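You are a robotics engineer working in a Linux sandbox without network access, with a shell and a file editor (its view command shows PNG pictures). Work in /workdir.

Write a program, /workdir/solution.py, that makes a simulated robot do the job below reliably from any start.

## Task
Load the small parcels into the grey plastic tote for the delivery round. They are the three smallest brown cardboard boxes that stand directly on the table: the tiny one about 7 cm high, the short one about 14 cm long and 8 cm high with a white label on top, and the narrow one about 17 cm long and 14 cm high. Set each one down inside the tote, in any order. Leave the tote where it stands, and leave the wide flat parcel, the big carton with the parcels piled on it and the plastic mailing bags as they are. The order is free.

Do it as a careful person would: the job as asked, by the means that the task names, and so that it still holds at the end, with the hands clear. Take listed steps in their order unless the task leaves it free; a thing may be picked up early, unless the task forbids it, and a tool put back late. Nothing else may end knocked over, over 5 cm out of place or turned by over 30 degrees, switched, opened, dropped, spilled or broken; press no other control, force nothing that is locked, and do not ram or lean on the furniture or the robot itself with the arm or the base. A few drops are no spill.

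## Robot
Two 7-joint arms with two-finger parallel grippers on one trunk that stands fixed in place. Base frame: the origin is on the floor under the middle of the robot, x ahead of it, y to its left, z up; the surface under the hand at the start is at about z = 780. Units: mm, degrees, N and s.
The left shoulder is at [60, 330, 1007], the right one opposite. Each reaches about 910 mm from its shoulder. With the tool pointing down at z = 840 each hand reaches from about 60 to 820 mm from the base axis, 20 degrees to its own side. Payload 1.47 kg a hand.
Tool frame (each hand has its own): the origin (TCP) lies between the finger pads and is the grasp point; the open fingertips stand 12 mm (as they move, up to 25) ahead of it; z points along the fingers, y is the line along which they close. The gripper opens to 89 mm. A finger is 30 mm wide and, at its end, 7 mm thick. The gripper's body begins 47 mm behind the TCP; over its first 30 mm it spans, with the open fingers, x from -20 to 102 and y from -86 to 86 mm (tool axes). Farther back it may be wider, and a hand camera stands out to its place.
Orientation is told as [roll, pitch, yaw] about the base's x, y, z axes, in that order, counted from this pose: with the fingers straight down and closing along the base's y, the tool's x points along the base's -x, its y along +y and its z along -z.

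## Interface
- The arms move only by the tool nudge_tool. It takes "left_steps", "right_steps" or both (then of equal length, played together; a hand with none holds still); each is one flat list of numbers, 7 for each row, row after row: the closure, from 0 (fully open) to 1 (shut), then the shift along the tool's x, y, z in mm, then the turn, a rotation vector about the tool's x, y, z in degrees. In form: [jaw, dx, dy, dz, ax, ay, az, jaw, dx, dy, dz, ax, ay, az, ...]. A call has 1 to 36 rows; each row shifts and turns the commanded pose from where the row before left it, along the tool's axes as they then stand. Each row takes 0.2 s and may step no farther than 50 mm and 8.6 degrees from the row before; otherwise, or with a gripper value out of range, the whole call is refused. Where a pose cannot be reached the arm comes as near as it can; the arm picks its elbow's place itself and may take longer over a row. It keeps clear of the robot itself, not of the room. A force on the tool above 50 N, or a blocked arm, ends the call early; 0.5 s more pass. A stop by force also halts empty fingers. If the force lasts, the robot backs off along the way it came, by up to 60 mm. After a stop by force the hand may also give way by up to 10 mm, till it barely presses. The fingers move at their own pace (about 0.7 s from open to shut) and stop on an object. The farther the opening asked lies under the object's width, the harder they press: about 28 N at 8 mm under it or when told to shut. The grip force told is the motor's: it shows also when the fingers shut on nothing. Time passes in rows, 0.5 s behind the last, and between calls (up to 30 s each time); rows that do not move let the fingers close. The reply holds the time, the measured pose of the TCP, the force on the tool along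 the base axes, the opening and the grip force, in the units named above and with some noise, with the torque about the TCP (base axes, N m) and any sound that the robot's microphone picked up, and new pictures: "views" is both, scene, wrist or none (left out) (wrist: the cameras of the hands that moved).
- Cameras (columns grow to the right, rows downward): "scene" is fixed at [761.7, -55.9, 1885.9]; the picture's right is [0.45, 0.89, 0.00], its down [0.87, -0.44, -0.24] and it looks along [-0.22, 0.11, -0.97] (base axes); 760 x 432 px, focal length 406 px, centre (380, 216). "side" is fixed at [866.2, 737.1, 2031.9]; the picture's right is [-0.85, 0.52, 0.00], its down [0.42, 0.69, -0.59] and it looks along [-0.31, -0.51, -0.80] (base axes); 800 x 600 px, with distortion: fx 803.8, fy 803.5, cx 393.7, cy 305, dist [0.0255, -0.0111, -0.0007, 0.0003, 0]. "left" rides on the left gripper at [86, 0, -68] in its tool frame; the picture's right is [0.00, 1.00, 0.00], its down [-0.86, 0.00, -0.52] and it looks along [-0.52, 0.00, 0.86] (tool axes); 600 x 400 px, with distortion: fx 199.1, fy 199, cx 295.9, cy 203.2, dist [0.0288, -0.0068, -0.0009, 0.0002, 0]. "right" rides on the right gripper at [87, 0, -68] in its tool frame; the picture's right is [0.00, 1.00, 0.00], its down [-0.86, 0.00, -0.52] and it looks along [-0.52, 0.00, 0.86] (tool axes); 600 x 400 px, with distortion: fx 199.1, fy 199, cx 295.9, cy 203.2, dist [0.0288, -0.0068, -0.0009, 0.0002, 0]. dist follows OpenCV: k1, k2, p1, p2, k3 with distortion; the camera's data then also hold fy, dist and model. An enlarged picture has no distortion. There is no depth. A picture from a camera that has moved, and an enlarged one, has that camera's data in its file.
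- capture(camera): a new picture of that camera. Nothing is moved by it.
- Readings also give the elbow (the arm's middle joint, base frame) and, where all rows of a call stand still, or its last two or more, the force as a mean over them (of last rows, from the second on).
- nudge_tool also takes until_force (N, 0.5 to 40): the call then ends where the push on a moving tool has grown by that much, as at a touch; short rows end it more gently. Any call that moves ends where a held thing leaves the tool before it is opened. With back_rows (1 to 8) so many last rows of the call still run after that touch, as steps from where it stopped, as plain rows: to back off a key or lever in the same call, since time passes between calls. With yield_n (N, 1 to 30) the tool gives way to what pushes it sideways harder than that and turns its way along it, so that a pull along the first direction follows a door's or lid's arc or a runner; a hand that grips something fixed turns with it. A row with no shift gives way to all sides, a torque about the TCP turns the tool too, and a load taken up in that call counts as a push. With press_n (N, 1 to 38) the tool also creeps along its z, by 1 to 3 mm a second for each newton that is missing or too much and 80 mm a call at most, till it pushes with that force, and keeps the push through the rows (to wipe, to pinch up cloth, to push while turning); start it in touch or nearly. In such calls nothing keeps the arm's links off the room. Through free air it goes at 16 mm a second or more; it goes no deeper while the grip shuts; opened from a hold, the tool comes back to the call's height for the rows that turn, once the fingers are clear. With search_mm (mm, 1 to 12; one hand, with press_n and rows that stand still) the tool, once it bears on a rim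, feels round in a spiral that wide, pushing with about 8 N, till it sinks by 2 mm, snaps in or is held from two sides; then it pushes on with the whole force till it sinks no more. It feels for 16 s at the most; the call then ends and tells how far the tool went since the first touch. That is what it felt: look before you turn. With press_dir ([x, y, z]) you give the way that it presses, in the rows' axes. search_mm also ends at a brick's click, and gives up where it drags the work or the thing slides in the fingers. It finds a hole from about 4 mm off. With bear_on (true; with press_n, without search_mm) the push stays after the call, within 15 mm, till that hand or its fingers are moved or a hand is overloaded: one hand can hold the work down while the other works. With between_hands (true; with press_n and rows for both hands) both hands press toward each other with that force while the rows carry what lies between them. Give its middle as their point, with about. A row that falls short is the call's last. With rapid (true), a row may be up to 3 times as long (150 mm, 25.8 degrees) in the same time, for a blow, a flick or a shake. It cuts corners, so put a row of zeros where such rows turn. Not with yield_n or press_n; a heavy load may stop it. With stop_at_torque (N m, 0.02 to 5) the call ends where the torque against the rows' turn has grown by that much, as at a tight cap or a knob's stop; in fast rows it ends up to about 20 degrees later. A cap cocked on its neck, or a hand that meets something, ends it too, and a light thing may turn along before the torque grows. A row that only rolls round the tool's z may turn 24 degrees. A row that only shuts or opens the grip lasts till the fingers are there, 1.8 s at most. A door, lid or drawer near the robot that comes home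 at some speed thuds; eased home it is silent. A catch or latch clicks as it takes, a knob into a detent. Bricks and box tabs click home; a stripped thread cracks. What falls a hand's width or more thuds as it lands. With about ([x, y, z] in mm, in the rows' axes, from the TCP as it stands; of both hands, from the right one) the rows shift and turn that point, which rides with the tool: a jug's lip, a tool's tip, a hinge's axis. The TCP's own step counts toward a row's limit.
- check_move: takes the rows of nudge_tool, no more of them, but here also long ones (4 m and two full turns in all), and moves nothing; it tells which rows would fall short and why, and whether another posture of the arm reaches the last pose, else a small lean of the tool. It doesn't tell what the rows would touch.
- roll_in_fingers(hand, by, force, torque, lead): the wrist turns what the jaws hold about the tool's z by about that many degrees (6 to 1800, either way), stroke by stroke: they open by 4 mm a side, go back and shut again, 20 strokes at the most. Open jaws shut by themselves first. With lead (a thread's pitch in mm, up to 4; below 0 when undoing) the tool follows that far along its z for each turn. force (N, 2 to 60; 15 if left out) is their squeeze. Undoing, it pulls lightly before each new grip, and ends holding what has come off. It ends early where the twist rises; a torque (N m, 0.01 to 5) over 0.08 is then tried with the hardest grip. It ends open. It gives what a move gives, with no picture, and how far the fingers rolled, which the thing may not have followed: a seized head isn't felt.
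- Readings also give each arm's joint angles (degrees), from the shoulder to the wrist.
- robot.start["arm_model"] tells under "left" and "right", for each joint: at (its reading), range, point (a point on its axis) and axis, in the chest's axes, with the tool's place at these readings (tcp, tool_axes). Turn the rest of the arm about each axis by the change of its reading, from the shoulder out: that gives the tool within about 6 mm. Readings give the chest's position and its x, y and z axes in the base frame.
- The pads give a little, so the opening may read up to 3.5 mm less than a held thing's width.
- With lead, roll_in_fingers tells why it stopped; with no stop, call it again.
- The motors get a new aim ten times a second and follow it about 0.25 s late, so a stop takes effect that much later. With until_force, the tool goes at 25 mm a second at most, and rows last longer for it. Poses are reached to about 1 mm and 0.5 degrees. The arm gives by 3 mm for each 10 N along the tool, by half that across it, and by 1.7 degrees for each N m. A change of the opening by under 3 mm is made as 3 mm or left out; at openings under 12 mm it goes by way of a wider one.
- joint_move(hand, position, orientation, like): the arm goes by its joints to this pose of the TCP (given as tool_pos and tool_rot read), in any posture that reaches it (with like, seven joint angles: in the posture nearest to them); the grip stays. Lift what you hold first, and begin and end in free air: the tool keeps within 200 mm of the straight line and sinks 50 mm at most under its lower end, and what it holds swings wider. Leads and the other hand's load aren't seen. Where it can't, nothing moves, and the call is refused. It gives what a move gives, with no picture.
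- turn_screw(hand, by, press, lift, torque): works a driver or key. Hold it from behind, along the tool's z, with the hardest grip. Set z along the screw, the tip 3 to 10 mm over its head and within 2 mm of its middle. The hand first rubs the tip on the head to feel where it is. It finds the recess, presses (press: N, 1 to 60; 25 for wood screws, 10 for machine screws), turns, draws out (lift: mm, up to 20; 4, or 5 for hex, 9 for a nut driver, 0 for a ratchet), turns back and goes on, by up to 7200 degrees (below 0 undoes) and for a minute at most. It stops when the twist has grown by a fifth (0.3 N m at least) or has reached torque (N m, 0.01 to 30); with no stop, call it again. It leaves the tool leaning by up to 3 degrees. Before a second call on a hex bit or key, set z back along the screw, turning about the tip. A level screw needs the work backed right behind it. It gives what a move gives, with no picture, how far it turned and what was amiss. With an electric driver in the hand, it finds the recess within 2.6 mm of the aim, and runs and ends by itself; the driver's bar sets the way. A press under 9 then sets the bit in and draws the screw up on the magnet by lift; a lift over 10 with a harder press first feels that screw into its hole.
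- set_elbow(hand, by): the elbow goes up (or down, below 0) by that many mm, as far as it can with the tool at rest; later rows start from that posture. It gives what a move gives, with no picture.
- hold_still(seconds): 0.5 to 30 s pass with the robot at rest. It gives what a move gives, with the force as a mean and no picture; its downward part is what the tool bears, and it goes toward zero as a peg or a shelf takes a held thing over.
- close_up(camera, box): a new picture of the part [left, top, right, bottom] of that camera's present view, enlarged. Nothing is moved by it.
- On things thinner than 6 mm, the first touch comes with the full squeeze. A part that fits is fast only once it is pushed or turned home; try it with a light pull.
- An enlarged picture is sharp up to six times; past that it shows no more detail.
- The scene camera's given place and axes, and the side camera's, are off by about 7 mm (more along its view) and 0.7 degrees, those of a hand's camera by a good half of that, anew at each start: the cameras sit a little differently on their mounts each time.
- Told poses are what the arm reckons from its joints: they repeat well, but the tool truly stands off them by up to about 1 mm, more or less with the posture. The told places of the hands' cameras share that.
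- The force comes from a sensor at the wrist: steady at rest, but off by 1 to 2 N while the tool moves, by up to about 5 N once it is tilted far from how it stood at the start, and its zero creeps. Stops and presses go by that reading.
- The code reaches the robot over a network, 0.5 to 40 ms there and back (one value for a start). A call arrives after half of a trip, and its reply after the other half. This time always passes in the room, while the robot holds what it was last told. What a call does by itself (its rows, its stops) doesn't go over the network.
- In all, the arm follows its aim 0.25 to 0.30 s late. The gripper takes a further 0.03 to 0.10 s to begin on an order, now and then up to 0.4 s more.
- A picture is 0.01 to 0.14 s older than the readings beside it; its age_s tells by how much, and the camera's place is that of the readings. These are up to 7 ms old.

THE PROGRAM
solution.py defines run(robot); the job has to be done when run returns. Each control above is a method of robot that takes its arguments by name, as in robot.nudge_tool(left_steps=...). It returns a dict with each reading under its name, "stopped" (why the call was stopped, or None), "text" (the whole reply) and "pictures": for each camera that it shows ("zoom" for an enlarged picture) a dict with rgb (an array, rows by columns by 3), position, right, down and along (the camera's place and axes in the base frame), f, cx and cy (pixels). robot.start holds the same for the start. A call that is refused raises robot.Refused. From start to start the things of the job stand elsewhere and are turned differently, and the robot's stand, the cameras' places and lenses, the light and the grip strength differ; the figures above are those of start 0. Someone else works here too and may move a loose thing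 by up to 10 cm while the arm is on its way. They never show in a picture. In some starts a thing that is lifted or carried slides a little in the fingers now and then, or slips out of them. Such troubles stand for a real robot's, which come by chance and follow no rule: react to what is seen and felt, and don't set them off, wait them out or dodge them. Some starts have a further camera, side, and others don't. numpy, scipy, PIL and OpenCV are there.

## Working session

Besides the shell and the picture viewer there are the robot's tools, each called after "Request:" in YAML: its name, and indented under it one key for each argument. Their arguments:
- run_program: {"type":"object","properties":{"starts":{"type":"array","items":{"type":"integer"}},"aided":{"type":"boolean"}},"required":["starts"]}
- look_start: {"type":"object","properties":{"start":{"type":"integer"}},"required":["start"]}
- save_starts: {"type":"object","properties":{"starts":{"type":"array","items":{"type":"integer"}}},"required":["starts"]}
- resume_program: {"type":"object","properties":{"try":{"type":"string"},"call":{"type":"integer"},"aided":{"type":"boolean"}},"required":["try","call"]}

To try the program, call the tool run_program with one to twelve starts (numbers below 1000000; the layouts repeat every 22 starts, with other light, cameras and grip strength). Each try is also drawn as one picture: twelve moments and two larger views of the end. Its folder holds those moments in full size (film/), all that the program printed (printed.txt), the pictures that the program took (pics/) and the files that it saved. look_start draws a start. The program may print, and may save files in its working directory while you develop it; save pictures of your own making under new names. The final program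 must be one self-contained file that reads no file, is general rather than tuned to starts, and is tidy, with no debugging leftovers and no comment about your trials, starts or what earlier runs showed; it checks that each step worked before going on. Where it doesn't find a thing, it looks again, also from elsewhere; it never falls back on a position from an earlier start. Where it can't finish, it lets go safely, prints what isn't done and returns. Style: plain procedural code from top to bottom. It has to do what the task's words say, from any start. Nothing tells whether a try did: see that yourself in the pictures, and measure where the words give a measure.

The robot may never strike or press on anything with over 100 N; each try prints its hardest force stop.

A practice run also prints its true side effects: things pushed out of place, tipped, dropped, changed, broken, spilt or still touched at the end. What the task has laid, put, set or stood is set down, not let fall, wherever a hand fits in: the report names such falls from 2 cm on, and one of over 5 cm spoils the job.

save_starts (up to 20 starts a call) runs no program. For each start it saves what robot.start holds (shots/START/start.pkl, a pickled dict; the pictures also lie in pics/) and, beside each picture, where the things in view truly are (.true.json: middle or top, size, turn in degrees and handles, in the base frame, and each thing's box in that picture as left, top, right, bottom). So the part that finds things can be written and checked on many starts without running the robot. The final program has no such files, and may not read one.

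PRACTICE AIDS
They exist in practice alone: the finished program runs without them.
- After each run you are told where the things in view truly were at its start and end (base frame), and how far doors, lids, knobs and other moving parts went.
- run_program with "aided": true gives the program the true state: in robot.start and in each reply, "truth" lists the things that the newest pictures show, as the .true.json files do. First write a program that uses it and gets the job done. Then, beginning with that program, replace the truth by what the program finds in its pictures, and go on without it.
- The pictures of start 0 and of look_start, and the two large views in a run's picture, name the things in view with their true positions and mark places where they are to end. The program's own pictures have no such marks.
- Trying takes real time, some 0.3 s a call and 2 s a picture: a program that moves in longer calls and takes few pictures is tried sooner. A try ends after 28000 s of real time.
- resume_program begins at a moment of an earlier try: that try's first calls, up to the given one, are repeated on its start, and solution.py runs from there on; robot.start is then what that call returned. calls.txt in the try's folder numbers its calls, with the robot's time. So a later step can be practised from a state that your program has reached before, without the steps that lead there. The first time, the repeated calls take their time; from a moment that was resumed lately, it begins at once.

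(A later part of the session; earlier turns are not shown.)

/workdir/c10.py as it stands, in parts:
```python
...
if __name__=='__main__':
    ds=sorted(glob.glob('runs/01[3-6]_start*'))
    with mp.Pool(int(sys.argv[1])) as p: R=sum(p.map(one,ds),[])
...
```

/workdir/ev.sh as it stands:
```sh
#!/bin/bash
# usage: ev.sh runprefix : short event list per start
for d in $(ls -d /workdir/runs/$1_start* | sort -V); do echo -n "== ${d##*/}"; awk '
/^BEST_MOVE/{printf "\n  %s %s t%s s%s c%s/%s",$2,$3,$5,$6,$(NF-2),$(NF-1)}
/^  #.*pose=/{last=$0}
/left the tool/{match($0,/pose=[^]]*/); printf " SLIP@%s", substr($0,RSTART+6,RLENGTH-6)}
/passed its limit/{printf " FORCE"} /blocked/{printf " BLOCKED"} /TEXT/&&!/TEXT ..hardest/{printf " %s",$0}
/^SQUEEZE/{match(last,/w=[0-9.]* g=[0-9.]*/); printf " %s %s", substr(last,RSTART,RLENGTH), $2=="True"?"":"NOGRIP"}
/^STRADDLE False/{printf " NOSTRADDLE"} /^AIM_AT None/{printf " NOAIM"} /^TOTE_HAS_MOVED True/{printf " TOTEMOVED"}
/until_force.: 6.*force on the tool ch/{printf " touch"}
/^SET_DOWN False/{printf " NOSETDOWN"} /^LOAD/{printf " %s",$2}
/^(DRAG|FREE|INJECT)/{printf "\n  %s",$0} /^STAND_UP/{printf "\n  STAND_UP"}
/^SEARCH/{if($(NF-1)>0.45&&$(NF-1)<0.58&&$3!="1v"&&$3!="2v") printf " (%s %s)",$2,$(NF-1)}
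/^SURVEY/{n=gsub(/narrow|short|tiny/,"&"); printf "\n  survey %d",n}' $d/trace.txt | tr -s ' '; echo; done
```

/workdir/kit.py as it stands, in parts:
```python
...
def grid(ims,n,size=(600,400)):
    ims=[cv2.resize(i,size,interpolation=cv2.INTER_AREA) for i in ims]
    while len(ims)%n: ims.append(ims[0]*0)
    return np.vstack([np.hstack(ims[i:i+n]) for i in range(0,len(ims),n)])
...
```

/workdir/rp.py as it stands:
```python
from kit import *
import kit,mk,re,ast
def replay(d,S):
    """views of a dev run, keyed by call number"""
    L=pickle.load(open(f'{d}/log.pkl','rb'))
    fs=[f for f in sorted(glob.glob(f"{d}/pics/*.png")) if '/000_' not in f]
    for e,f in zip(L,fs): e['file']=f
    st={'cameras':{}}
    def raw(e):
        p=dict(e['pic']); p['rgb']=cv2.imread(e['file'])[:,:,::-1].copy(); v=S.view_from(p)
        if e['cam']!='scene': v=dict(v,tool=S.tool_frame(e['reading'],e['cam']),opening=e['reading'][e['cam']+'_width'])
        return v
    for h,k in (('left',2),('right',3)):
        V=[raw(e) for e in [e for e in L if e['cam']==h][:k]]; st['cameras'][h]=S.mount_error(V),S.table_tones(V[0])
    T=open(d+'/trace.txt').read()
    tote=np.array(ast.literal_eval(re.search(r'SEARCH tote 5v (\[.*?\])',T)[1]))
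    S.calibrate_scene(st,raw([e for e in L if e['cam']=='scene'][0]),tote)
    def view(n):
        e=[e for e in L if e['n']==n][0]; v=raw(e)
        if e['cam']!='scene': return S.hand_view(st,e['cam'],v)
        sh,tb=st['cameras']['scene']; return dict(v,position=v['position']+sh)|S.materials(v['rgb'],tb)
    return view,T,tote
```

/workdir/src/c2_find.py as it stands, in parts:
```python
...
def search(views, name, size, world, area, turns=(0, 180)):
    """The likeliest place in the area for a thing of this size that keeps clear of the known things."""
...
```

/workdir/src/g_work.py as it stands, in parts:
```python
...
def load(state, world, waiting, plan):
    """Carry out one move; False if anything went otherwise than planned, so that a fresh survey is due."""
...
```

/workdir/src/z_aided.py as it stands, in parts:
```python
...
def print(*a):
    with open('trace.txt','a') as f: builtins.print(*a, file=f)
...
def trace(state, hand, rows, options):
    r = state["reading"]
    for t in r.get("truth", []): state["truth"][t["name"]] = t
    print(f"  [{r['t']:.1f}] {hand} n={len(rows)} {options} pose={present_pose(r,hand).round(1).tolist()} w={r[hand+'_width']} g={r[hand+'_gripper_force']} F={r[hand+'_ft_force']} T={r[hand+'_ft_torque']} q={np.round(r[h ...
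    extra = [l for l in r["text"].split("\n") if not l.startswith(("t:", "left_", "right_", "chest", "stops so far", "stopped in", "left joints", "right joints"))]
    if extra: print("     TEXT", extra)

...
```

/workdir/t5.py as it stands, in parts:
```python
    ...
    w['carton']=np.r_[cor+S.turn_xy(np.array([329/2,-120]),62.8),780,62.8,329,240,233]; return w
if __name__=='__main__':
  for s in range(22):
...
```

```bash
cd /workdir && cat > c11.py <<'E'
from rp import *
import multiprocessing as mp,sys
cv2.setNumThreads(1)
S=mk.load('a','b','c','d','e','f')
def one(d):
    view,T,tote=replay(d,S)
    ns=[int(m[1]) for m in re.finditer(r'#(\d+) pic \d+ (left|right)',T)][:5]
    V=[view(n) for n in ns]
    W={}; sc={}
    for m in list(re.finditer(r'SEARCH (\w+) 5v (\[.*?\]) ([\d.]+)',T))[:6]: W[m[1]]=np.array(ast.literal_eval(m[2])); sc[m[1]]=float(m[3])
    out={}
    for i,name in enumerate(W):
        if name in ('tote',): out[name]=(sc[name],0,None); continue
        known={k:W[k] for k in list(W)[:i]}
        # block the true place only as a candidate
        orig=S.best_fit
        def bf(views,nm,world,boxes,sp):
            boxes=boxes[np.linalg.norm(boxes[:,:2]-W[name][:2],axis=1)>90]
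            return orig(views,nm,world,boxes,sp) if len(boxes) else (None,0.)
        S.best_fit=bf; b,s=S.search(V,name,tuple(W[name][4:]),known,S.TABLE_AREA); S.best_fit=orig
        out[name]=(sc[name],s,None if b is None else b[[0,1,3]].round().tolist())
    return d,out
if __name__=='__main__':
    ds=sorted(glob.glob('runs/01[3-6]_start*'))
    with mp.Pool(2) as p: R=p.map(one,ds)
    for name in R[0][1]:
        a=np.array([r[1][name][:2] for r in R if name in r[1]]); print(name,'true',np.percentile(a[:,0],[0,10,50]).round(2),'false',np.percentile(a[:,1],[50,90,100]).round(2),'margin',np.sort(a[:,0]-a[:,1])[:4].round(2))
        for r in sorted(R,key=lambda r:r[1][name][0]-r[1][name][1])[:2]: print('   ',r[0],r[1][name])
E
time OMP_NUM_THREADS=1 python c11.py
```

```text
tote true [0.65 0.71 0.8 ] false [0. 0. 0.] margin [0.65 0.69 0.7  0.71]
    runs/014_start65 (0.65, 0, None)
    runs/013_start54 (0.69, 0, None)
flat true [0.68 0.77 0.84] false [0.44 0.47 0.61] margin [0.26 0.3  0.3  0.31]
    runs/015_start78 (0.68, np.float64(0.41629752319487406), [1028.0, -204.0, 140.0])
    runs/016_start86 (0.73, np.float64(0.4301334292307297), [678.0, 202.0, 129.0])
carton true [0.5  0.58 0.66] false [0.5  0.57 0.7 ] margin [-0.    0.    0.    0.05]
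    runs/014_start65 (0.7, np.float64(0.7040805340353071), [1006.0, -120.0, 64.0])
    runs/014_start70 (0.7, np.float64(0.6999404079138625), [1051.0, -19.0, 64.0])
narrow true [0.62 0.65 0.72] false [0.33 0.4  0.59] margin [0.11 0.2  0.24 0.27]
    runs/016_start87 (0.7, np.float64(0.5890471055817184), [507.0, 125.0, 75.0])
    runs/013_start55 (0.72, np.float64(0.5202800895776948), [493.0, 104.0, 47.0])
short true [0.74 0.78 0.86] false [0.33 0.37 0.43] margin [0.35 0.36 0.42 0.42]
    runs/016_start94 (0.78, np.float64(0.43146820874111536), [599.0, -187.0, -0.0])
    runs/015_start72 (0.78, np.float64(0.4165147932403871), [600.0, -177.0, 3.0])
tiny true [0.57 0.61 0.71] false [0.33 0.38 0.43] margin [0.19 0.21 0.27 0.28]
    runs/016_start95 (0.57, np.float64(0.37623431464239077), [201.0, -670.0, 90.0])
    runs/015_start78 (0.59, np.float64(0.38103462647620034), [312.0, -436.0, 3.0])
real	6m16.517s
user	11m45.554s
sys	0m8.038s
```

Request:
run_program:
  starts: [97,98,99,100,101,102,103,104,106,112,134,156]

```text
start 97: the program ran to its end; ended at 383 s after 137 calls; force stops 0; side effects: none; picture: runs/017_start97/film.png
truly, at the start (base frame, mm): narrow parcel middle [564.0, 125.0, 849.0], turned 154.0 degrees; tote top [400.0, -250.0, 784.0], turned -90.0 degrees; short parcel middle [675.0, -102.0, 822.0], turned -74.0 degrees; tiny parcel middle [822.0, -148.0, 813.0], turned -111.0 degrees; tote box middle [400.0, -250.0, 870.0], turned -90.0 degrees; right elastic cord middle [426.0, 731.0, 744.0]; wide flat parcel middle [776.0, -335.0, 811.0], turned -98.0 degrees
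truly, at the end (base frame, mm): narrow parcel middle [435.0, -166.0, 853.0], turned 89.0 degrees; tote top [400.0, -250.0, 784.0], turned -90.0 degrees; short parcel middle [410.0, -334.0, 826.0], turned -90.0 degrees; tiny parcel middle [363.0, -253.0, 834.0], turned 51.0 degrees
All three parcels are set down in the tote.

start 98: the program ran to its end; ended at 328 s after 119 calls; force stops 0; side effects: none; picture: runs/017_start98/film.png
truly, at the start (base frame, mm): narrow parcel middle [660.0, 137.0, 849.0], turned 57.0 degrees; tote top [365.0, -231.0, 784.0], turned 89.0 degrees; short parcel middle [739.0, -17.0, 822.0], turned 75.0 degrees; tiny parcel middle [711.0, -181.0, 813.0], turned 31.0 degrees; tote box middle [365.0, -231.0, 870.0], turned 89.0 degrees
truly, at the end (base frame, mm): narrow parcel middle [405.0, -142.0, 853.0], turned -1.0 degrees; tote top [365.0, -231.0, 784.0], turned 89.0 degrees; short parcel middle [345.0, -301.0, 826.0], turned 89.0 degrees; tiny parcel middle [307.0, -168.0, 817.0], turned 0.0 degrees
All three parcels are set down in the tote.

start 99: the program ran to its end; ended at 340 s after 119 calls; force stops 0; side effects: none; picture: runs/017_start99/film.png
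truly, at the start (base frame, mm): narrow parcel middle [504.0, 121.0, 849.0], turned -42.0 degrees; tote top [381.0, -237.0, 784.0], turned 88.0 degrees; short parcel middle [722.0, 9.0, 822.0], turned -68.0 degrees; tiny parcel middle [669.0, -130.0, 813.0], turned 20.0 degrees; tote box middle [381.0, -237.0, 870.0], turned 88.0 degrees
truly, at the end (base frame, mm): narrow parcel middle [420.0, -164.0, 853.0], turned -1.0 degrees; tote top [381.0, -237.0, 784.0], turned 88.0 degrees; short parcel middle [402.0, -310.0, 826.0], turned -92.0 degrees; tiny parcel middle [324.0, -176.0, 817.0], turned -1.0 degrees
All three parcels are set down in the tote.

start 100: the program ran to its end; ended at 405 s after 149 calls; force stops 0; side effects: none; picture: runs/017_start100/film.png
truly, at the start (base frame, mm): narrow parcel middle [621.0, 97.0, 849.0], turned -121.0 degrees; tote top [478.0, -280.0, 784.0], turned 96.0 degrees; short parcel middle [808.0, -53.0, 822.0], turned 82.0 degrees; tiny parcel middle [815.0, -231.0, 813.0], turned 5.0 degrees; tote box middle [478.0, -280.0, 870.0], turned 96.0 degrees; right elastic cord middle [476.0, 681.0, 744.0]
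truly, at the end (base frame, mm): narrow parcel middle [453.0, -270.0, 853.0], turned -84.0 degrees; tote top [478.0, -280.0, 784.0], turned 96.0 degrees; short parcel middle [537.0, -357.0, 826.0], turned 96.0 degrees; tiny parcel middle [516.0, -178.0, 817.0], turned 6.0 degrees
All three parcels are set down in the tote.

start 101: the program ran to its end; ended at 255 s after 91 calls; force stops 0; side effects: none; picture: runs/017_start101/film.png
truly, at the start (base frame, mm): narrow parcel middle [818.0, 212.0, 849.0], turned -94.0 degrees; tote top [415.0, -166.0, 784.0], turned 93.0 degrees; short parcel middle [678.0, -83.0, 822.0], turned 142.0 degrees; tiny parcel middle [822.0, -148.0, 813.0], turned -111.0 degrees; tote box middle [415.0, -166.0, 870.0], turned 93.0 degrees; right elastic cord middle [426.0, 731.0, 744.0]
truly, at the end (base frame, mm): narrow parcel middle [449.0, -151.0, 853.0], turned -87.0 degrees; tote top [415.0, -166.0, 784.0], turned 93.0 degrees; short parcel middle [433.0, -247.0, 826.0], turned 93.0 degrees; tiny parcel middle [421.0, -42.0, 817.0], turned -87.0 degrees
All three parcels are set down in the tote.

start 102: the program ran to its end; ended at 260 s after 90 calls; force stops 0; side effects: none; picture: runs/017_start102/film.png
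truly, at the start (base frame, mm): narrow parcel middle [692.0, 80.0, 849.0], turned 82.0 degrees; tote top [400.0, -300.0, 784.0], turned -90.0 degrees; short parcel middle [709.0, -130.0, 822.0], turned -6.0 degrees; tiny parcel middle [822.0, -198.0, 813.0], turned -111.0 degrees; tote box middle [400.0, -300.0, 870.0], turned -90.0 degrees
truly, at the end (base frame, mm): narrow parcel middle [424.0, -312.0, 853.0], turned 90.0 degrees; tote top [400.0, -300.0, 784.0], turned -90.0 degrees; short parcel middle [411.0, -216.0, 826.0], turned -90.0 degrees; tiny parcel middle [363.0, -422.0, 817.0], turned 90.0 degrees
All three parcels are set down in the tote.

start 103: the program ran to its end; ended at 244 s after 90 calls; force stops 0; side effects: none; picture: runs/017_start103/film.png
truly, at the start (base frame, mm): narrow parcel middle [598.0, 190.0, 849.0], turned 96.0 degrees; tote top [414.0, -250.0, 784.0], turned -90.0 degrees; short parcel middle [698.0, -10.0, 822.0], turned 109.0 degrees; tiny parcel middle [685.0, -154.0, 813.0], turned 143.0 degrees; tote box middle [414.0, -250.0, 870.0], turned -90.0 degrees; right elastic cord middle [426.0, 731.0, 744.0]
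truly, at the end (base frame, mm): narrow parcel middle [428.0, -165.0, 853.0], turned 90.0 degrees; tote top [414.0, -250.0, 784.0], turned -90.0 degrees; short parcel middle [442.0, -334.0, 826.0], turned 90.0 degrees; tiny parcel middle [355.0, -250.0, 817.0], turned -180.0 degrees
All three parcels are set down in the tote.

start 104: the program ran to its end; ended at 257 s after 93 calls; force stops 0; side effects: none; picture: runs/017_start104/film.png
truly, at the start (base frame, mm): narrow parcel middle [650.0, 77.0, 849.0], turned -152.0 degrees; tote top [363.0, -159.0, 784.0], turned 88.0 degrees; short parcel middle [673.0, -222.0, 822.0], turned -84.0 degrees; tiny parcel middle [822.0, -198.0, 813.0], turned -111.0 degrees; tote box middle [363.0, -159.0, 870.0], turned 88.0 degrees; right elastic cord middle [426.0, 681.0, 744.0]; wide flat parcel middle [776.0, -385.0, 811.0], turned -98.0 degrees
truly, at the end (base frame, mm): narrow parcel middle [403.0, -88.0, 853.0], turned 178.0 degrees; tote top [363.0, -159.0, 784.0], turned 88.0 degrees; short parcel middle [360.0, -230.0, 826.0], turned -92.0 degrees; tiny parcel middle [297.0, -71.0, 817.0], turned -2.0 degrees
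All three parcels are set down in the tote.

start 106: the program ran to its end; ended at 252 s after 90 calls; force stops 0; side effects: none; picture: runs/017_start106/film.png
truly, at the start (base frame, mm): narrow parcel middle [592.0, 31.0, 849.0], turned 103.0 degrees; tote top [350.0, -300.0, 784.0], turned -90.0 degrees; short parcel middle [628.0, -100.0, 822.0], turned -105.0 degrees; tiny parcel middle [712.0, -229.0, 813.0], turned -149.0 degrees; tote box middle [350.0, -300.0, 870.0], turned -90.0 degrees; right elastic cord middle [376.0, 681.0, 744.0]
truly, at the end (base frame, mm): narrow parcel middle [386.0, -229.0, 853.0], turned 0.0 degrees; tote top [350.0, -300.0, 784.0], turned -90.0 degrees; short parcel middle [349.0, -371.0, 826.0], turned -90.0 degrees; tiny parcel middle [292.0, -237.0, 817.0], turned 179.0 degrees
All three parcels are set down in the tote.

start 112: the program ran to its end; ended at 260 s after 91 calls; force stops 0; side effects: none; picture: runs/017_start112/film.png
truly, at the start (base frame, mm): narrow parcel middle [614.0, 140.0, 849.0], turned 93.0 degrees; tote top [411.0, -343.0, 784.0], turned 2.0 degrees; short parcel middle [467.0, -72.0, 822.0], turned 77.0 degrees; tiny parcel middle [822.0, -198.0, 813.0], turned -111.0 degrees; tote box middle [411.0, -343.0, 870.0], turned 2.0 degrees; mailing bag middle [647.0, -625.0, 795.0], turned -70.0 degrees
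truly, at the end (base frame, mm): narrow parcel middle [421.0, -317.0, 853.0], turned 2.0 degrees; tote top [411.0, -343.0, 784.0], turned 2.0 degrees; short parcel middle [327.0, -394.0, 826.0], turned 2.0 degrees; tiny parcel middle [530.0, -375.0, 817.0], turned -179.0 degrees; tote box middle [411.0, -343.0, 870.0], turned 2.0 degrees
All three parcels are set down in the tote.

start 134: the program ran to its end; ended at 323 s after 119 calls; force stops 0; side effects: none; picture: runs/017_start134/film.png
truly, at the start (base frame, mm): narrow parcel middle [614.0, 140.0, 849.0], turned 93.0 degrees; tote top [411.0, -343.0, 784.0], turned 2.0 degrees; short parcel middle [467.0, -72.0, 822.0], turned 77.0 degrees; tiny parcel middle [822.0, -198.0, 813.0], turned -111.0 degrees; tote box middle [411.0, -343.0, 870.0], turned 2.0 degrees; mailing bag middle [647.0, -625.0, 795.0], turned -70.0 degrees; wide flat parcel middle [776.0, -385.0, 811.0], turned -98.0 degrees
truly, at the end (base frame, mm): narrow parcel middle [498.0, -375.0, 853.0], turned 92.0 degrees; tote top [411.0, -343.0, 784.0], turned 2.0 degrees; short parcel middle [340.0, -345.0, 826.0], turned 1.0 degrees; tiny parcel middle [471.0, -267.0, 817.0], turned -88.0 degrees; tote box middle [411.0, -343.0, 870.0], turned 2.0 degrees
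All three parcels are set down in the tote.

start 156: the program ran to its end; ended at 253 s after 92 calls; force stops 0; side effects: none; picture: runs/017_start156/film.png
truly, at the start (base frame, mm): narrow parcel middle [614.0, 140.0, 849.0], turned 93.0 degrees; tote top [411.0, -343.0, 784.0], turned 2.0 degrees; short parcel middle [467.0, -72.0, 822.0], turned 77.0 degrees; tiny parcel middle [822.0, -198.0, 813.0], turned -111.0 degrees; tote box middle [411.0, -343.0, 870.0], turned 2.0 degrees; right elastic cord middle [426.0, 682.0, 744.0]; wide flat parcel middle [776.0, -385.0, 811.0], turned -98.0 degrees; mailing bag middle [647.0, -625.0, 795.0], turned -70.0 degrees
truly, at the end (base frame, mm): narrow parcel middle [502.0, -373.0, 853.0], turned 92.0 degrees; tote top [411.0, -343.0, 784.0], turned 2.0 degrees; short parcel middle [343.0, -344.0, 826.0], turned 2.0 degrees; tiny parcel middle [484.0, -267.0, 817.0], turned -88.0 degrees; tote box middle [411.0, -343.0, 870.0], turned 2.0 degrees
All three parcels are set down in the tote.
```

```bash
cd /workdir; ./ev.sh 017 | cut -c1-200 | head -60; grep -a "TEXT" runs/017_*/trace.txt | cut -d: -f2- | sort | uniq -c | sort -rn | head
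```

```text
== 017_start97
 survey 3
 short right t0.0, s0.0] c1.2/0 w=81.1 g=16.7 True
 tiny right t30.0, s27.0] c7.2/0 w=67.9 g=18.8 touch NOSETDOWN touch NOSETDOWN touch NOSETDOWN touch NOSETDOWN touch False (tiny 0.49) (tiny 0.49)
 survey 3
 tiny right t20.0, s0.0] c3.1/0 w=66.3 g=18.5 True
 narrow left t0.0, s0.0] c1.7/0 w=80.3 g=16.9 True
 survey 3
== 017_start98
 survey 3
 tiny right t0.0, s-9.0] c2.4/0 w=68.0 g=18.2 SLIP@599.2, -175.8, 1084.2, 13.5, 1.6 TEXT ['heard: thud'] False
 survey 3
 tiny right t0.0, s0.0] c1.0/0 w=68.3 g=18.1 True
 narrow left t0.0, s0.0] c4.0/0 w=80.2 g=18.0 True
 short right t20.0, s0.0] c1.8/0 w=81.6 g=13.9 True
 survey 3
== 017_start99
 survey 3
 tiny right t0.0, s0.0] c0.9/0 w=67.9 g=16.2 SLIP@668.4, -129.9, 956.5, 19.8, -0.2 False
 survey 3
 short right t15.0, s0.0] c1.1/0 w=81.1 g=16.2 True
 tiny right t0.0, s0.0] c0.9/0 w=68.4 g=16.8 True
 narrow left t0.0, s0.0] c4.9/0 w=80.4 g=16.8 True
 survey 3
== 017_start100
 survey 3
 short right t30.0, s0.0] c3.4/0 w=81.0 g=16.8 True
 tiny right t15.0, s0.0] c8.9/0 w=68.1 g=16.3 SLIP@816.2, -230.5, 959.5, 4.8, 16.3 False (tiny 0.50)
 survey 3
 tiny right t15.0, s0.0] c7.0/0 w=68.1 g=16.2 SLIP@814.8, -229.4, 998.0, 5.7, 18.6 TEXT ['heard: thud'] False (tiny 0.53)
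 survey 3
 tiny right t15.0, s9.0] c7.2/0 w=68.1 g=16.7 True
 narrow right t15.0, s0.0] c2.0/0 w=79.9 g=16.8 True
 survey 3
== 017_start101 (carton 0.56)
 survey 3
 short right t0.0, s0.0] c1.3/0 w=81.6 g=11.2 True
 tiny right t35.0, s27.0] c6.7/0 w=68.0 g=18.5 True
 narrow left t20.0, s0.0] c2.4/0 w=80.3 g=16.5 True (narrow 0.52)
 survey 3
== 017_start102
 survey 3
 short right t0.0, s0.0] c1.5/0 w=81.6 g=11.9 True
 tiny right t30.0, s27.0] c6.9/0 w=67.8 g=18.0 True
 narrow right t25.0, s0.0] c2.4/0 w=80.0 g=17.0 True
 survey 3
== 017_start103
 survey 3
 tiny right t0.0, s0.0] c0.9/0 w=67.9 g=18.8 True
 short right t5.0, s0.0] c2.2/0 w=81.6 g=13.9 True
 narrow left t0.0, s0.0] c2.2/0 w=79.9 g=16.7 True
 survey 3
== 017_start104
 survey 3
 short right t0.0, s0.0] c0.1/0 w=82.1 g=11.7 True
 tiny right t30.0, s27.0] c7.3/0 w=67.9 g=19.0 True
 narrow left t0.0, s0.0] c2.0/0 w=79.9 g=15.7 True
 survey 3
== 017_start106
 survey 3
      2      TEXT ['heard: thud']
```

View /workdir/runs/017_start97/film.png

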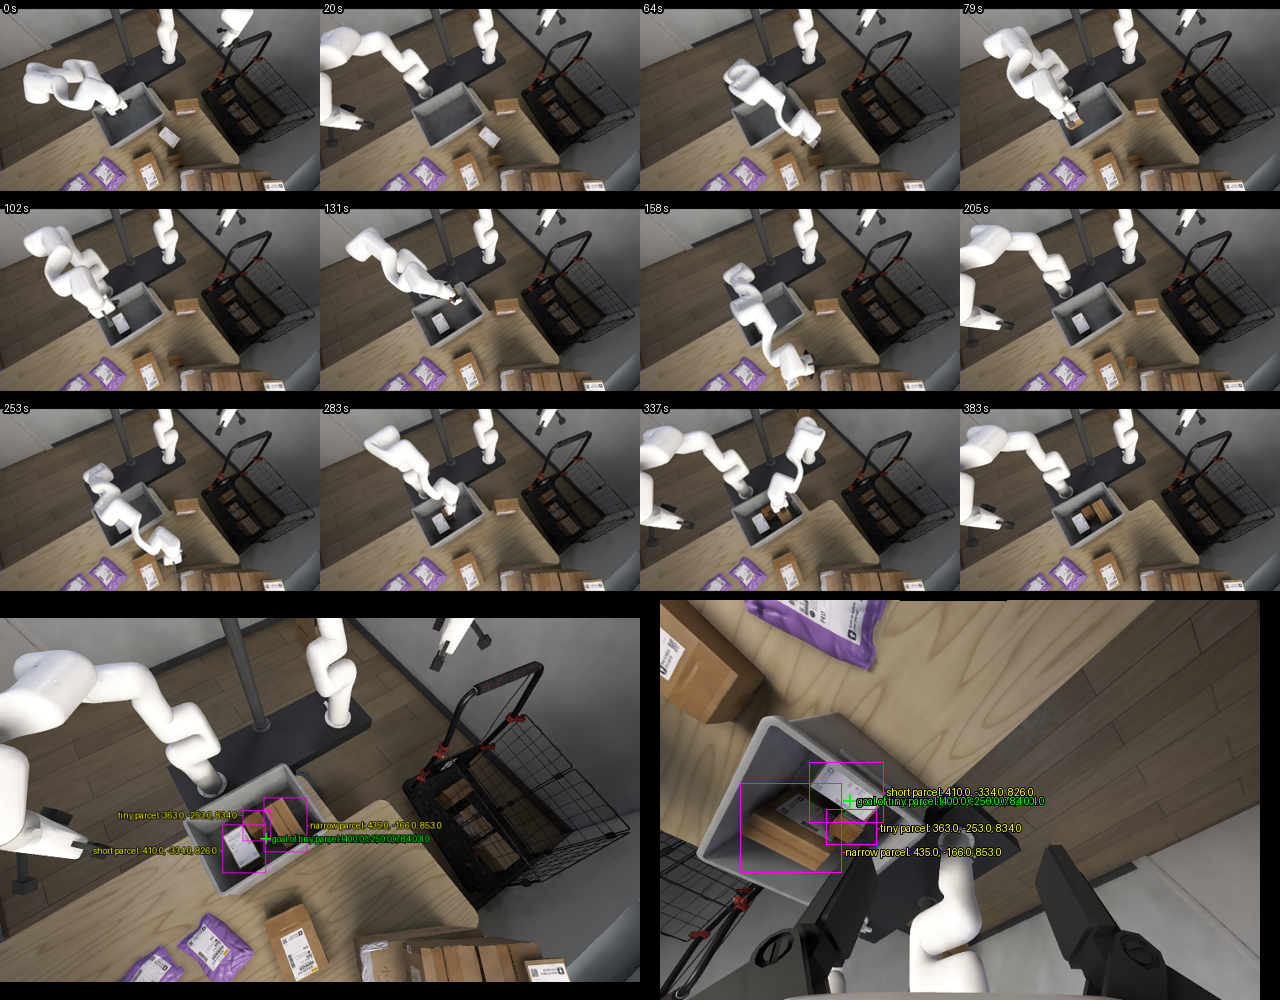

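```bash
cd /workdir && awk '/^BEST_MOVE tiny/{c++} c==1' runs/017_start97/trace.txt | sed -n '1,52p' | cut -c1-210 | sed 's/ q=\[[^]]*\]//' | tail -42; python - <<'E'
import sys; sys.path.insert(0,'/workdir')
from rp import *
d='runs/017_start97'
L=pickle.load(open(f'{d}/log.pkl','rb')); fs=[f for f in sorted(glob.glob(f"{d}/pics/*.png")) if '/000_' not in f]
print([(e['n'],e['cam']) for e in L][8:18])
cv2.imwrite('v.png',grid([cv2.imread(f) for f in fs[12:16]],2,(700,440)))
E
```

```text
AIM_AT [822.2, -149.3, 780.0, 68.7, 100.0, 68.0, 66.0] 0.6s
  #42 [118.8] right n=4 {'until_force': 6} pose=[812.3, -174.8, 878.0, 68.8, 29.9] w=78.8 g=0.1 F=[-0.4, -0.1, 0.1] T=[0.0, -0.06, -0.02] stop=
  #43 [122.7] right n=17 {'until_force': 6} pose=[812.7, -173.5, 825.3, 68.8, 29.9] w=78.8 g=0.1 F=[-0.2, 0.2, 0.3] T=[-0.05, -0.02, -0.01] stop=
STRADDLE True 0.0s
  #44 [124.1] right n=3 {} pose=[812.8, -173.6, 826.1, 68.8, 30.0] w=67.9 g=18.8 F=[-0.4, 0.3, 2.1] T=[-0.03, -0.04, -0.03] stop=
SQUEEZE True 0.0s
  #45 [127.0] right n=12 {} pose=[810.0, -172.5, 1094.8, 68.1, 36.5] w=67.9 g=14.7 F=[-3.5, 0.5, -0.6] T=[0.06, 0.27, 0.01] stop=
  #46 [131.1] right n=18 {} pose=[364.4, -156.4, 1088.0, 89.5, 29.7] w=67.9 g=15.2 F=[-0.1, 0.3, -0.8] T=[-0.03, -0.01, -0.01] stop=
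  #47 pic 14 right
  #48 pic 15 scene
SEARCH tote 2v [400.7, -250.4, 780.0, 89.8, 400.0, 300.0, 180.0] 0.69 0.4s
TOTE_HAS_MOVED False 0.5s
  #49 [132.5] right n=0 {'hand': 'right', 'by': 400} pose=[364.5, -156.4, 1088.0, 89.5, 29.7] w=67.9 g=14.3 F=[-0.2, 0.3, -0.8] T=[-0.03, -0.02, -0.01] stop=
  #50 [141.0] right n=14 {'until_force': 6} pose=[363.4, -156.0, 898.8, 89.6, 29.9] w=67.9 g=15.1 F=[-0.1, 0.0, 0.4] T=[-0.08, -0.07, -0.01] stop=row 11 (right hand): the forc
  #51 [142.3] right n=31 {'until_force': 10} pose=[363.3, -156.4, 898.3, 89.9, 30.1] w=67.9 g=15.2 F=[-0.2, 0.0, -0.7] T=[-0.01, -0.03, -0.01] stop=row 4 (right hand): the for
SET_DOWN False 0.0s
DELIVER None 0.6s
  #52 [144.8] right n=10 {} pose=[363.5, -156.8, 1090.4, 89.8, 30.2] w=67.9 g=14.8 F=[-0.3, 0.1, -0.7] T=[-0.02, -0.03, -0.02] stop=
  #53 [148.8] right n=17 {} pose=[811.1, -173.0, 1088.7, 68.0, 36.3] w=67.9 g=15.0 F=[-4.2, 1.2, 0.0] T=[0.07, 0.3, 0.02] stop=
  #54 [149.6] right n=0 {'hand': 'right', 'by': 400} pose=[811.1, -173.0, 1088.6, 68.0, 36.3] w=67.9 g=14.9 F=[-4.0, 1.3, -0.2] T=[0.07, 0.31, 0.03] stop=
  #55 [158.1] right n=14 {'until_force': 6} pose=[815.7, -176.2, 901.9, 68.5, 30.6] w=67.9 g=14.7 F=[-0.5, 0.0, -0.5] T=[-0.03, -0.07, -0.04] stop=row 11 (right hand): the force 
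SET_DOWN False 0.0s
  #56 [160.6] right n=10 {} pose=[812.1, -174.2, 1088.8, 68.4, 36.6] w=67.9 g=15.0 F=[-5.3, 1.2, -2.5] T=[0.13, 0.6, 0.05] stop=
  #57 [161.9] right n=4 {} pose=[813.2, -174.3, 1090.7, 68.1, 36.2] w=68.2 g=14.5 F=[-6.0, 1.2, -2.4] T=[0.07, 0.64, 0.0] stop=
  #58 [162.8] right n=0 {'hand': 'right', 'by': 400} pose=[813.2, -174.2, 1090.9, 68.1, 36.2] w=68.2 g=14.9 F=[-6.0, 1.3, -2.3] T=[0.06, 0.65, 0.0] stop=
  #59 [171.5] right n=15 {'until_force': 6} pose=[819.7, -176.3, 901.5, 68.4, 30.9] w=68.2 g=15.5 F=[0.2, 0.4, -0.8] T=[-0.04, 0.02, 0.01] stop=row 12 (right hand): the force on t
SET_DOWN False 0.0s
  #60 [174.1] right n=10 {} pose=[818.0, -175.9, 1091.2, 67.8, 37.4] w=68.2 g=15.8 F=[-4.9, 1.7, -1.2] T=[0.11, 0.48, 0.03] stop=
  #61 [175.4] right n=4 {} pose=[814.8, -174.9, 1090.1, 67.9, 36.0] w=68.2 g=15.8 F=[-1.8, 1.3, -0.3] T=[0.12, 0.16, 0.06] stop=
  #62 [176.2] right n=0 {'hand': 'right', 'by': 400} pose=[814.8, -175.0, 1090.0, 67.9, 35.9] w=68.2 g=15.5 F=[-2.0, 1.3, 0.0] T=[0.09, 0.14, 0.04] stop=
  #63 [184.8] right n=14 {'until_force': 6} pose=[814.5, -174.1, 904.0, 68.3, 31.2] w=68.2 g=16.1 F=[-0.4, 0.0, -0.4] T=[-0.02, -0.04, -0.03] stop=row 10 (right hand): the force 
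SET_DOWN False 0.0s
  #64 [185.9] right n=12 {'until_force': 6} pose=[814.3, -174.1, 903.0, 68.3, 31.1] w=68.2 g=15.3 F=[-0.4, 0.3, -0.8] T=[-0.02, -0.06, -0.04] stop=row 2 (right hand): the force o
  #65 [187.2] right n=3 {} pose=[813.9, -174.7, 903.1, 68.3, 31.1] w=79.6 g=0.0 F=[-0.5, 0.3, 0.1] T=[-0.04, -0.07, -0.04] stop=
  #66 [189.2] right n=7 {} pose=[814.4, -174.9, 952.8, 68.2, 31.6] w=79.6 g=0.0 F=[-0.2, -0.1, -0.2] T=[0.02, -0.05, -0.01] stop=
  #67 [191.1] right n=7 {} pose=[805.5, -194.0, 1120.5, 67.7, 37.2] w=79.6 g=0.2 F=[-0.2, -0.1, 0.2] T=[-0.01, -0.03, -0.01] stop=
LOAD False 1.3s
  #68 [196.4] right n=23 {} pose=[331.3, -600.5, 1201.7, -44.8, -0.2] w=79.6 g=0.0 F=[-0.2, 0.0, 0.3] T=[0.0, -0.03, 0.0] stop=
  #69 [199.3] left n=12 {} pose=[560.4, 170.1, 1200.0, -25.1, 35.0] w=88.9 g=0.0 F=[0.3, 0.6, -0.3] T=[-0.09, 0.02, -0.06] stop=
  #70 pic 16 left
  #71 [201.3] left n=7 {} pose=[470.1, 60.1, 1200.3, -54.9, 25.1] w=88.9 g=0.0 F=[0.3, 0.6, -0.3] T=[-0.11, 0.02, -0.05] stop=
  #72 pic 17 left
[(26, 'right'), (27, 'scene'), (34, 'right'), (39, 'right'), (41, 'right'), (47, 'right'), (48, 'scene'), (70, 'left'), (72, 'left'), (74, 'scene')]
```

View /workdir/v.png

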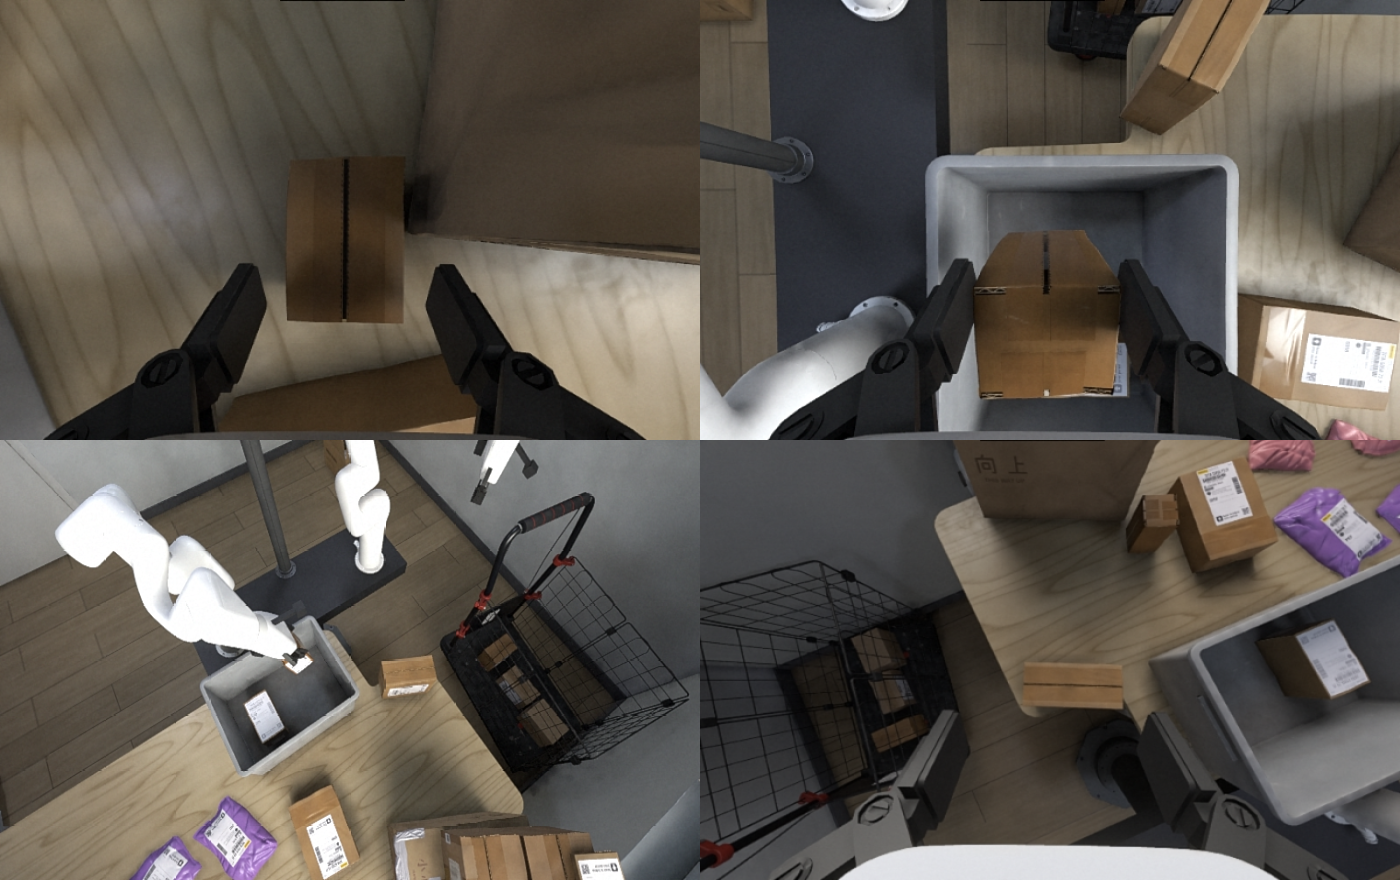

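```bash
cd /workdir && cat > t11.py <<'E'
import re,ast,glob,numpy as np,sys
np.set_printoptions(precision=2,suppress=True)
for d in sorted(glob.glob('runs/0%s_start*'%sys.argv[1])):
    L=open(d+'/trace.txt').read().split('\n')
    def rd(l):
        m=re.match(r'\s+#(\d+) .*pose=(\[.*?\]) w=([\d.]+) g=([\d.]+) F=(\[.*?\]) T=(\[.*?\])',l)
        return m and (int(m[1]),np.array(ast.literal_eval(m[2])),float(m[4]),np.array(ast.literal_eval(m[5])),np.array(ast.literal_eval(m[6])))
    for i,l in enumerate(L):
        if l.startswith('SQUEEZE True'):
            a=rd(L[i-1]); b=rd(L[i+1])
            if a and b and a[1][0]>790 and a[1][1]<-80 and b[2]>3:
                dT=b[4]-a[4]; dF=b[3]-a[3]
                print(d[5:],a[1].round().astype(int),b[1].round().astype(int),'g %.0f>%.0f'%(a[2],b[2]),dF[:2],dT,'<<<' if np.linalg.norm(dT)>0.15 else '')
E
python t11.py '1[03-7]'; python - <<'E'
import sys; sys.path.insert(0,'/workdir')
from rp import *
d='runs/017_start97'
fs=[f for f in sorted(glob.glob(f"{d}/pics/*.png")) if '/000_' not in f]
cv2.imwrite('v.png',grid([cv2.convertScaleAbs(cv2.imread(fs[i]),alpha=1.5) for i in (0,3,4,11)],2,(750,500)))
E
```

```text
010_start44 [ 815 -164  828   70   40] [ 814 -164 1098   70   44] g 20>20 [-0.1  0.1] [ 0.01 -0.04 -0.03] 
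010_start46 [ 814 -214  823   69   30] [ 814 -214 1093   68   36] g 19>19 [ 0.4 -0.2] [0.04 0.01 0.01] 
010_start47 [ 814 -116  825   69   35] [ 813 -116 1094   68   42] g 18>18 [-0.1 -0.1] [ 0.   -0.02 -0.02] 
010_start49 [ 815 -116  826   69   35] [ 815 -115 1095   68   42] g 18>18 [0.  0.1] [-0.06  0.   -0.02] 
010_start51 [ 811 -122  861  -30   35] [ 811 -122 1128  -30   42] g 18>19 [-0.2  0. ] [ 0.    0.01 -0.01] 
013_start51 [ 810 -184  830   71   35] [ 811 -184 1098   71   40] g 20>20 [-0.1  0.4] [-0.07  0.07  0.02] 
013_start53 [ 813 -172  827   69   35] [ 813 -173 1096   69   40] g 21>20 [-0.3  0.1] [ 0.   -0.07 -0.02] 
013_start56 [ 817 -230  821    5   15] [ 817 -231 1088    5   26] g 18>18 [ 0.3 -0.1] [ 0.04 -0.04 -0.01] 
013_start57 [ 812 -172  828   69   35] [ 812 -170 1096   69   40] g 16>17 [-0.1 -0.1] [-0.01 -0.01 -0.04] 
013_start58 [ 812 -224  826   68   30] [ 812 -223 1094   68   35] g 19>18 [-0.7  0.6] [-0.07 -0.03  0.02] 
014_start60 [ 812 -223  826   69   30] [ 812 -222 1095   68   36] g 19>19 [-0.1 -0.4] [-0.06 -0.05 -0.01] 
014_start63 [ 804 -232  830   75   35] [ 804 -233 1098   74   39] g 16>17 [-0.1  0.3] [-0.02 -0.02 -0.02] 
014_start64 [ 811 -123  828   69   35] [ 811 -124 1096   68   41] g 18>18 [-0.1 -0.5] [ 0.05  0.   -0.02] 
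014_start66 [ 812 -174  825   69   30] [ 812 -174 1094   68   36] g 18>18 [-0.4 -0.3] [ 0.02 -0.06  0.01] 
014_start68 [ 812 -223  825   69   30] [ 812 -222 1094   68   35] g 18>19 [0.1 0.1] [-0.02 -0.02  0.01] 
014_start69 [ 798 -152  826   73   30] [ 797 -153 1097   73   35] g 16>17 [-0.9  0.1] [ 0.03 -0.14 -0.06] <<<
015_start73 [ 813 -172  828   69   35] [ 812 -172 1095   68   40] g 18>18 [0.  0.3] [-0.04 -0.01 -0.03] 
015_start75 [ 812 -173  827   69   35] [ 812 -174 1096   69   40] g 20>20 [0.1 0.1] [ 0.   -0.02 -0.01] 
015_start78 [ 812 -230  823    6   15] [ 812 -229 1091    6   26] g 17>16 [-0.1  0. ] [-0.02 -0.01  0.  ] 
015_start79 [ 812 -172  826   69   30] [ 810 -172 1094   68   36] g 19>19 [0.1 0.2] [-0.05  0.04  0.01] 
015_start80 [ 813 -224  826   69   30] [ 812 -224 1094   68   36] g 18>18 [-0.3  0.3] [-0.03  0.   -0.01] 
015_start82 [ 811 -223  826   69   30] [ 810 -223 1094   68   35] g 19>19 [-0.3  0.1] [-0.06  0.01  0.03] 
016_start85 [ 813 -222  825   69   30] [ 813 -223 1094   68   36] g 16>17 [0.3 0.1] [-0.02  0.05  0.  ] 
016_start86 [ 812 -122  828   69   35] [ 813 -122 1096   68   41] g 16>16 [-0.3 -0.3] [-0.03 -0.02  0.  ] 
016_start88 [ 813 -170  828   69   36] [ 813 -170 1096   68   40] g 19>19 [1. 0.] [-0.15  0.15 -0.01] <<<
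016_start90 [ 811 -222  826   69   30] [ 811 -221 1094   68   36] g 18>18 [-0.7 -0.5] [-0.02 -0.07  0.02] 
016_start91 [ 811 -122  827   69   35] [ 810 -122 1097   68   41] g 16>17 [-0.2  0.2] [ 0.   -0.05 -0.04] 
016_start93 [ 812 -120  829   69   40] [ 811 -119 1097   69   45] g 17>17 [ 0.  -0.3] [0.   0.01 0.01] 
016_start95 [ 813 -193  828   66   30] [ 814 -193 1096   66   36] g 16>16 [ 0.1 -0.3] [ 0.01  0.04 -0.02] 
017_start100 [ 813 -229  823    9   15] [ 813 -229 1090    9   26] g 17>16 [-0.1  0.4] [-0.08 -0.01 -0.03] 
017_start101 [ 812 -174  828   69   35] [ 811 -174 1096   68   40] g 18>19 [-0.3  0.1] [-0.03 -0.02 -0.02] 
017_start102 [ 812 -225  826   69   30] [ 812 -226 1094   68   36] g 18>18 [-0.3 -0.1] [-0.02 -0.02 -0.04] 
017_start104 [ 814 -224  826   69   30] [ 812 -225 1094   68   36] g 19>19 [-0.5 -0.1] [-0.02  0.    0.01] 
017_start112 [ 811 -223  825   68   30] [ 811 -224 1094   68   36] g 18>18 [ 0.1 -0.1] [0.03 0.01 0.01] 
017_start134 [ 811 -223  825   69   30] [ 811 -222 1094   69   35] g 17>16 [-0.1 -0.7] [ 0.11 -0.03  0.04] 
017_start156 [ 812 -222  827   70   35] [ 811 -221 1096   69   40] g 18>19 [0.4 0.3] [-0.07  0.03 -0.02] 
017_start97 [ 813 -174  826   69   30] [ 810 -172 1095   68   36] g 19>15 [-3.1  0.2] [0.09 0.31 0.04] <<<
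017_start97 [ 810 -178  857  -23   20] [ 810 -177 1124  -22   31] g 18>18 [-0.4  0.3] [-0.03 -0.07 -0.01] 
```

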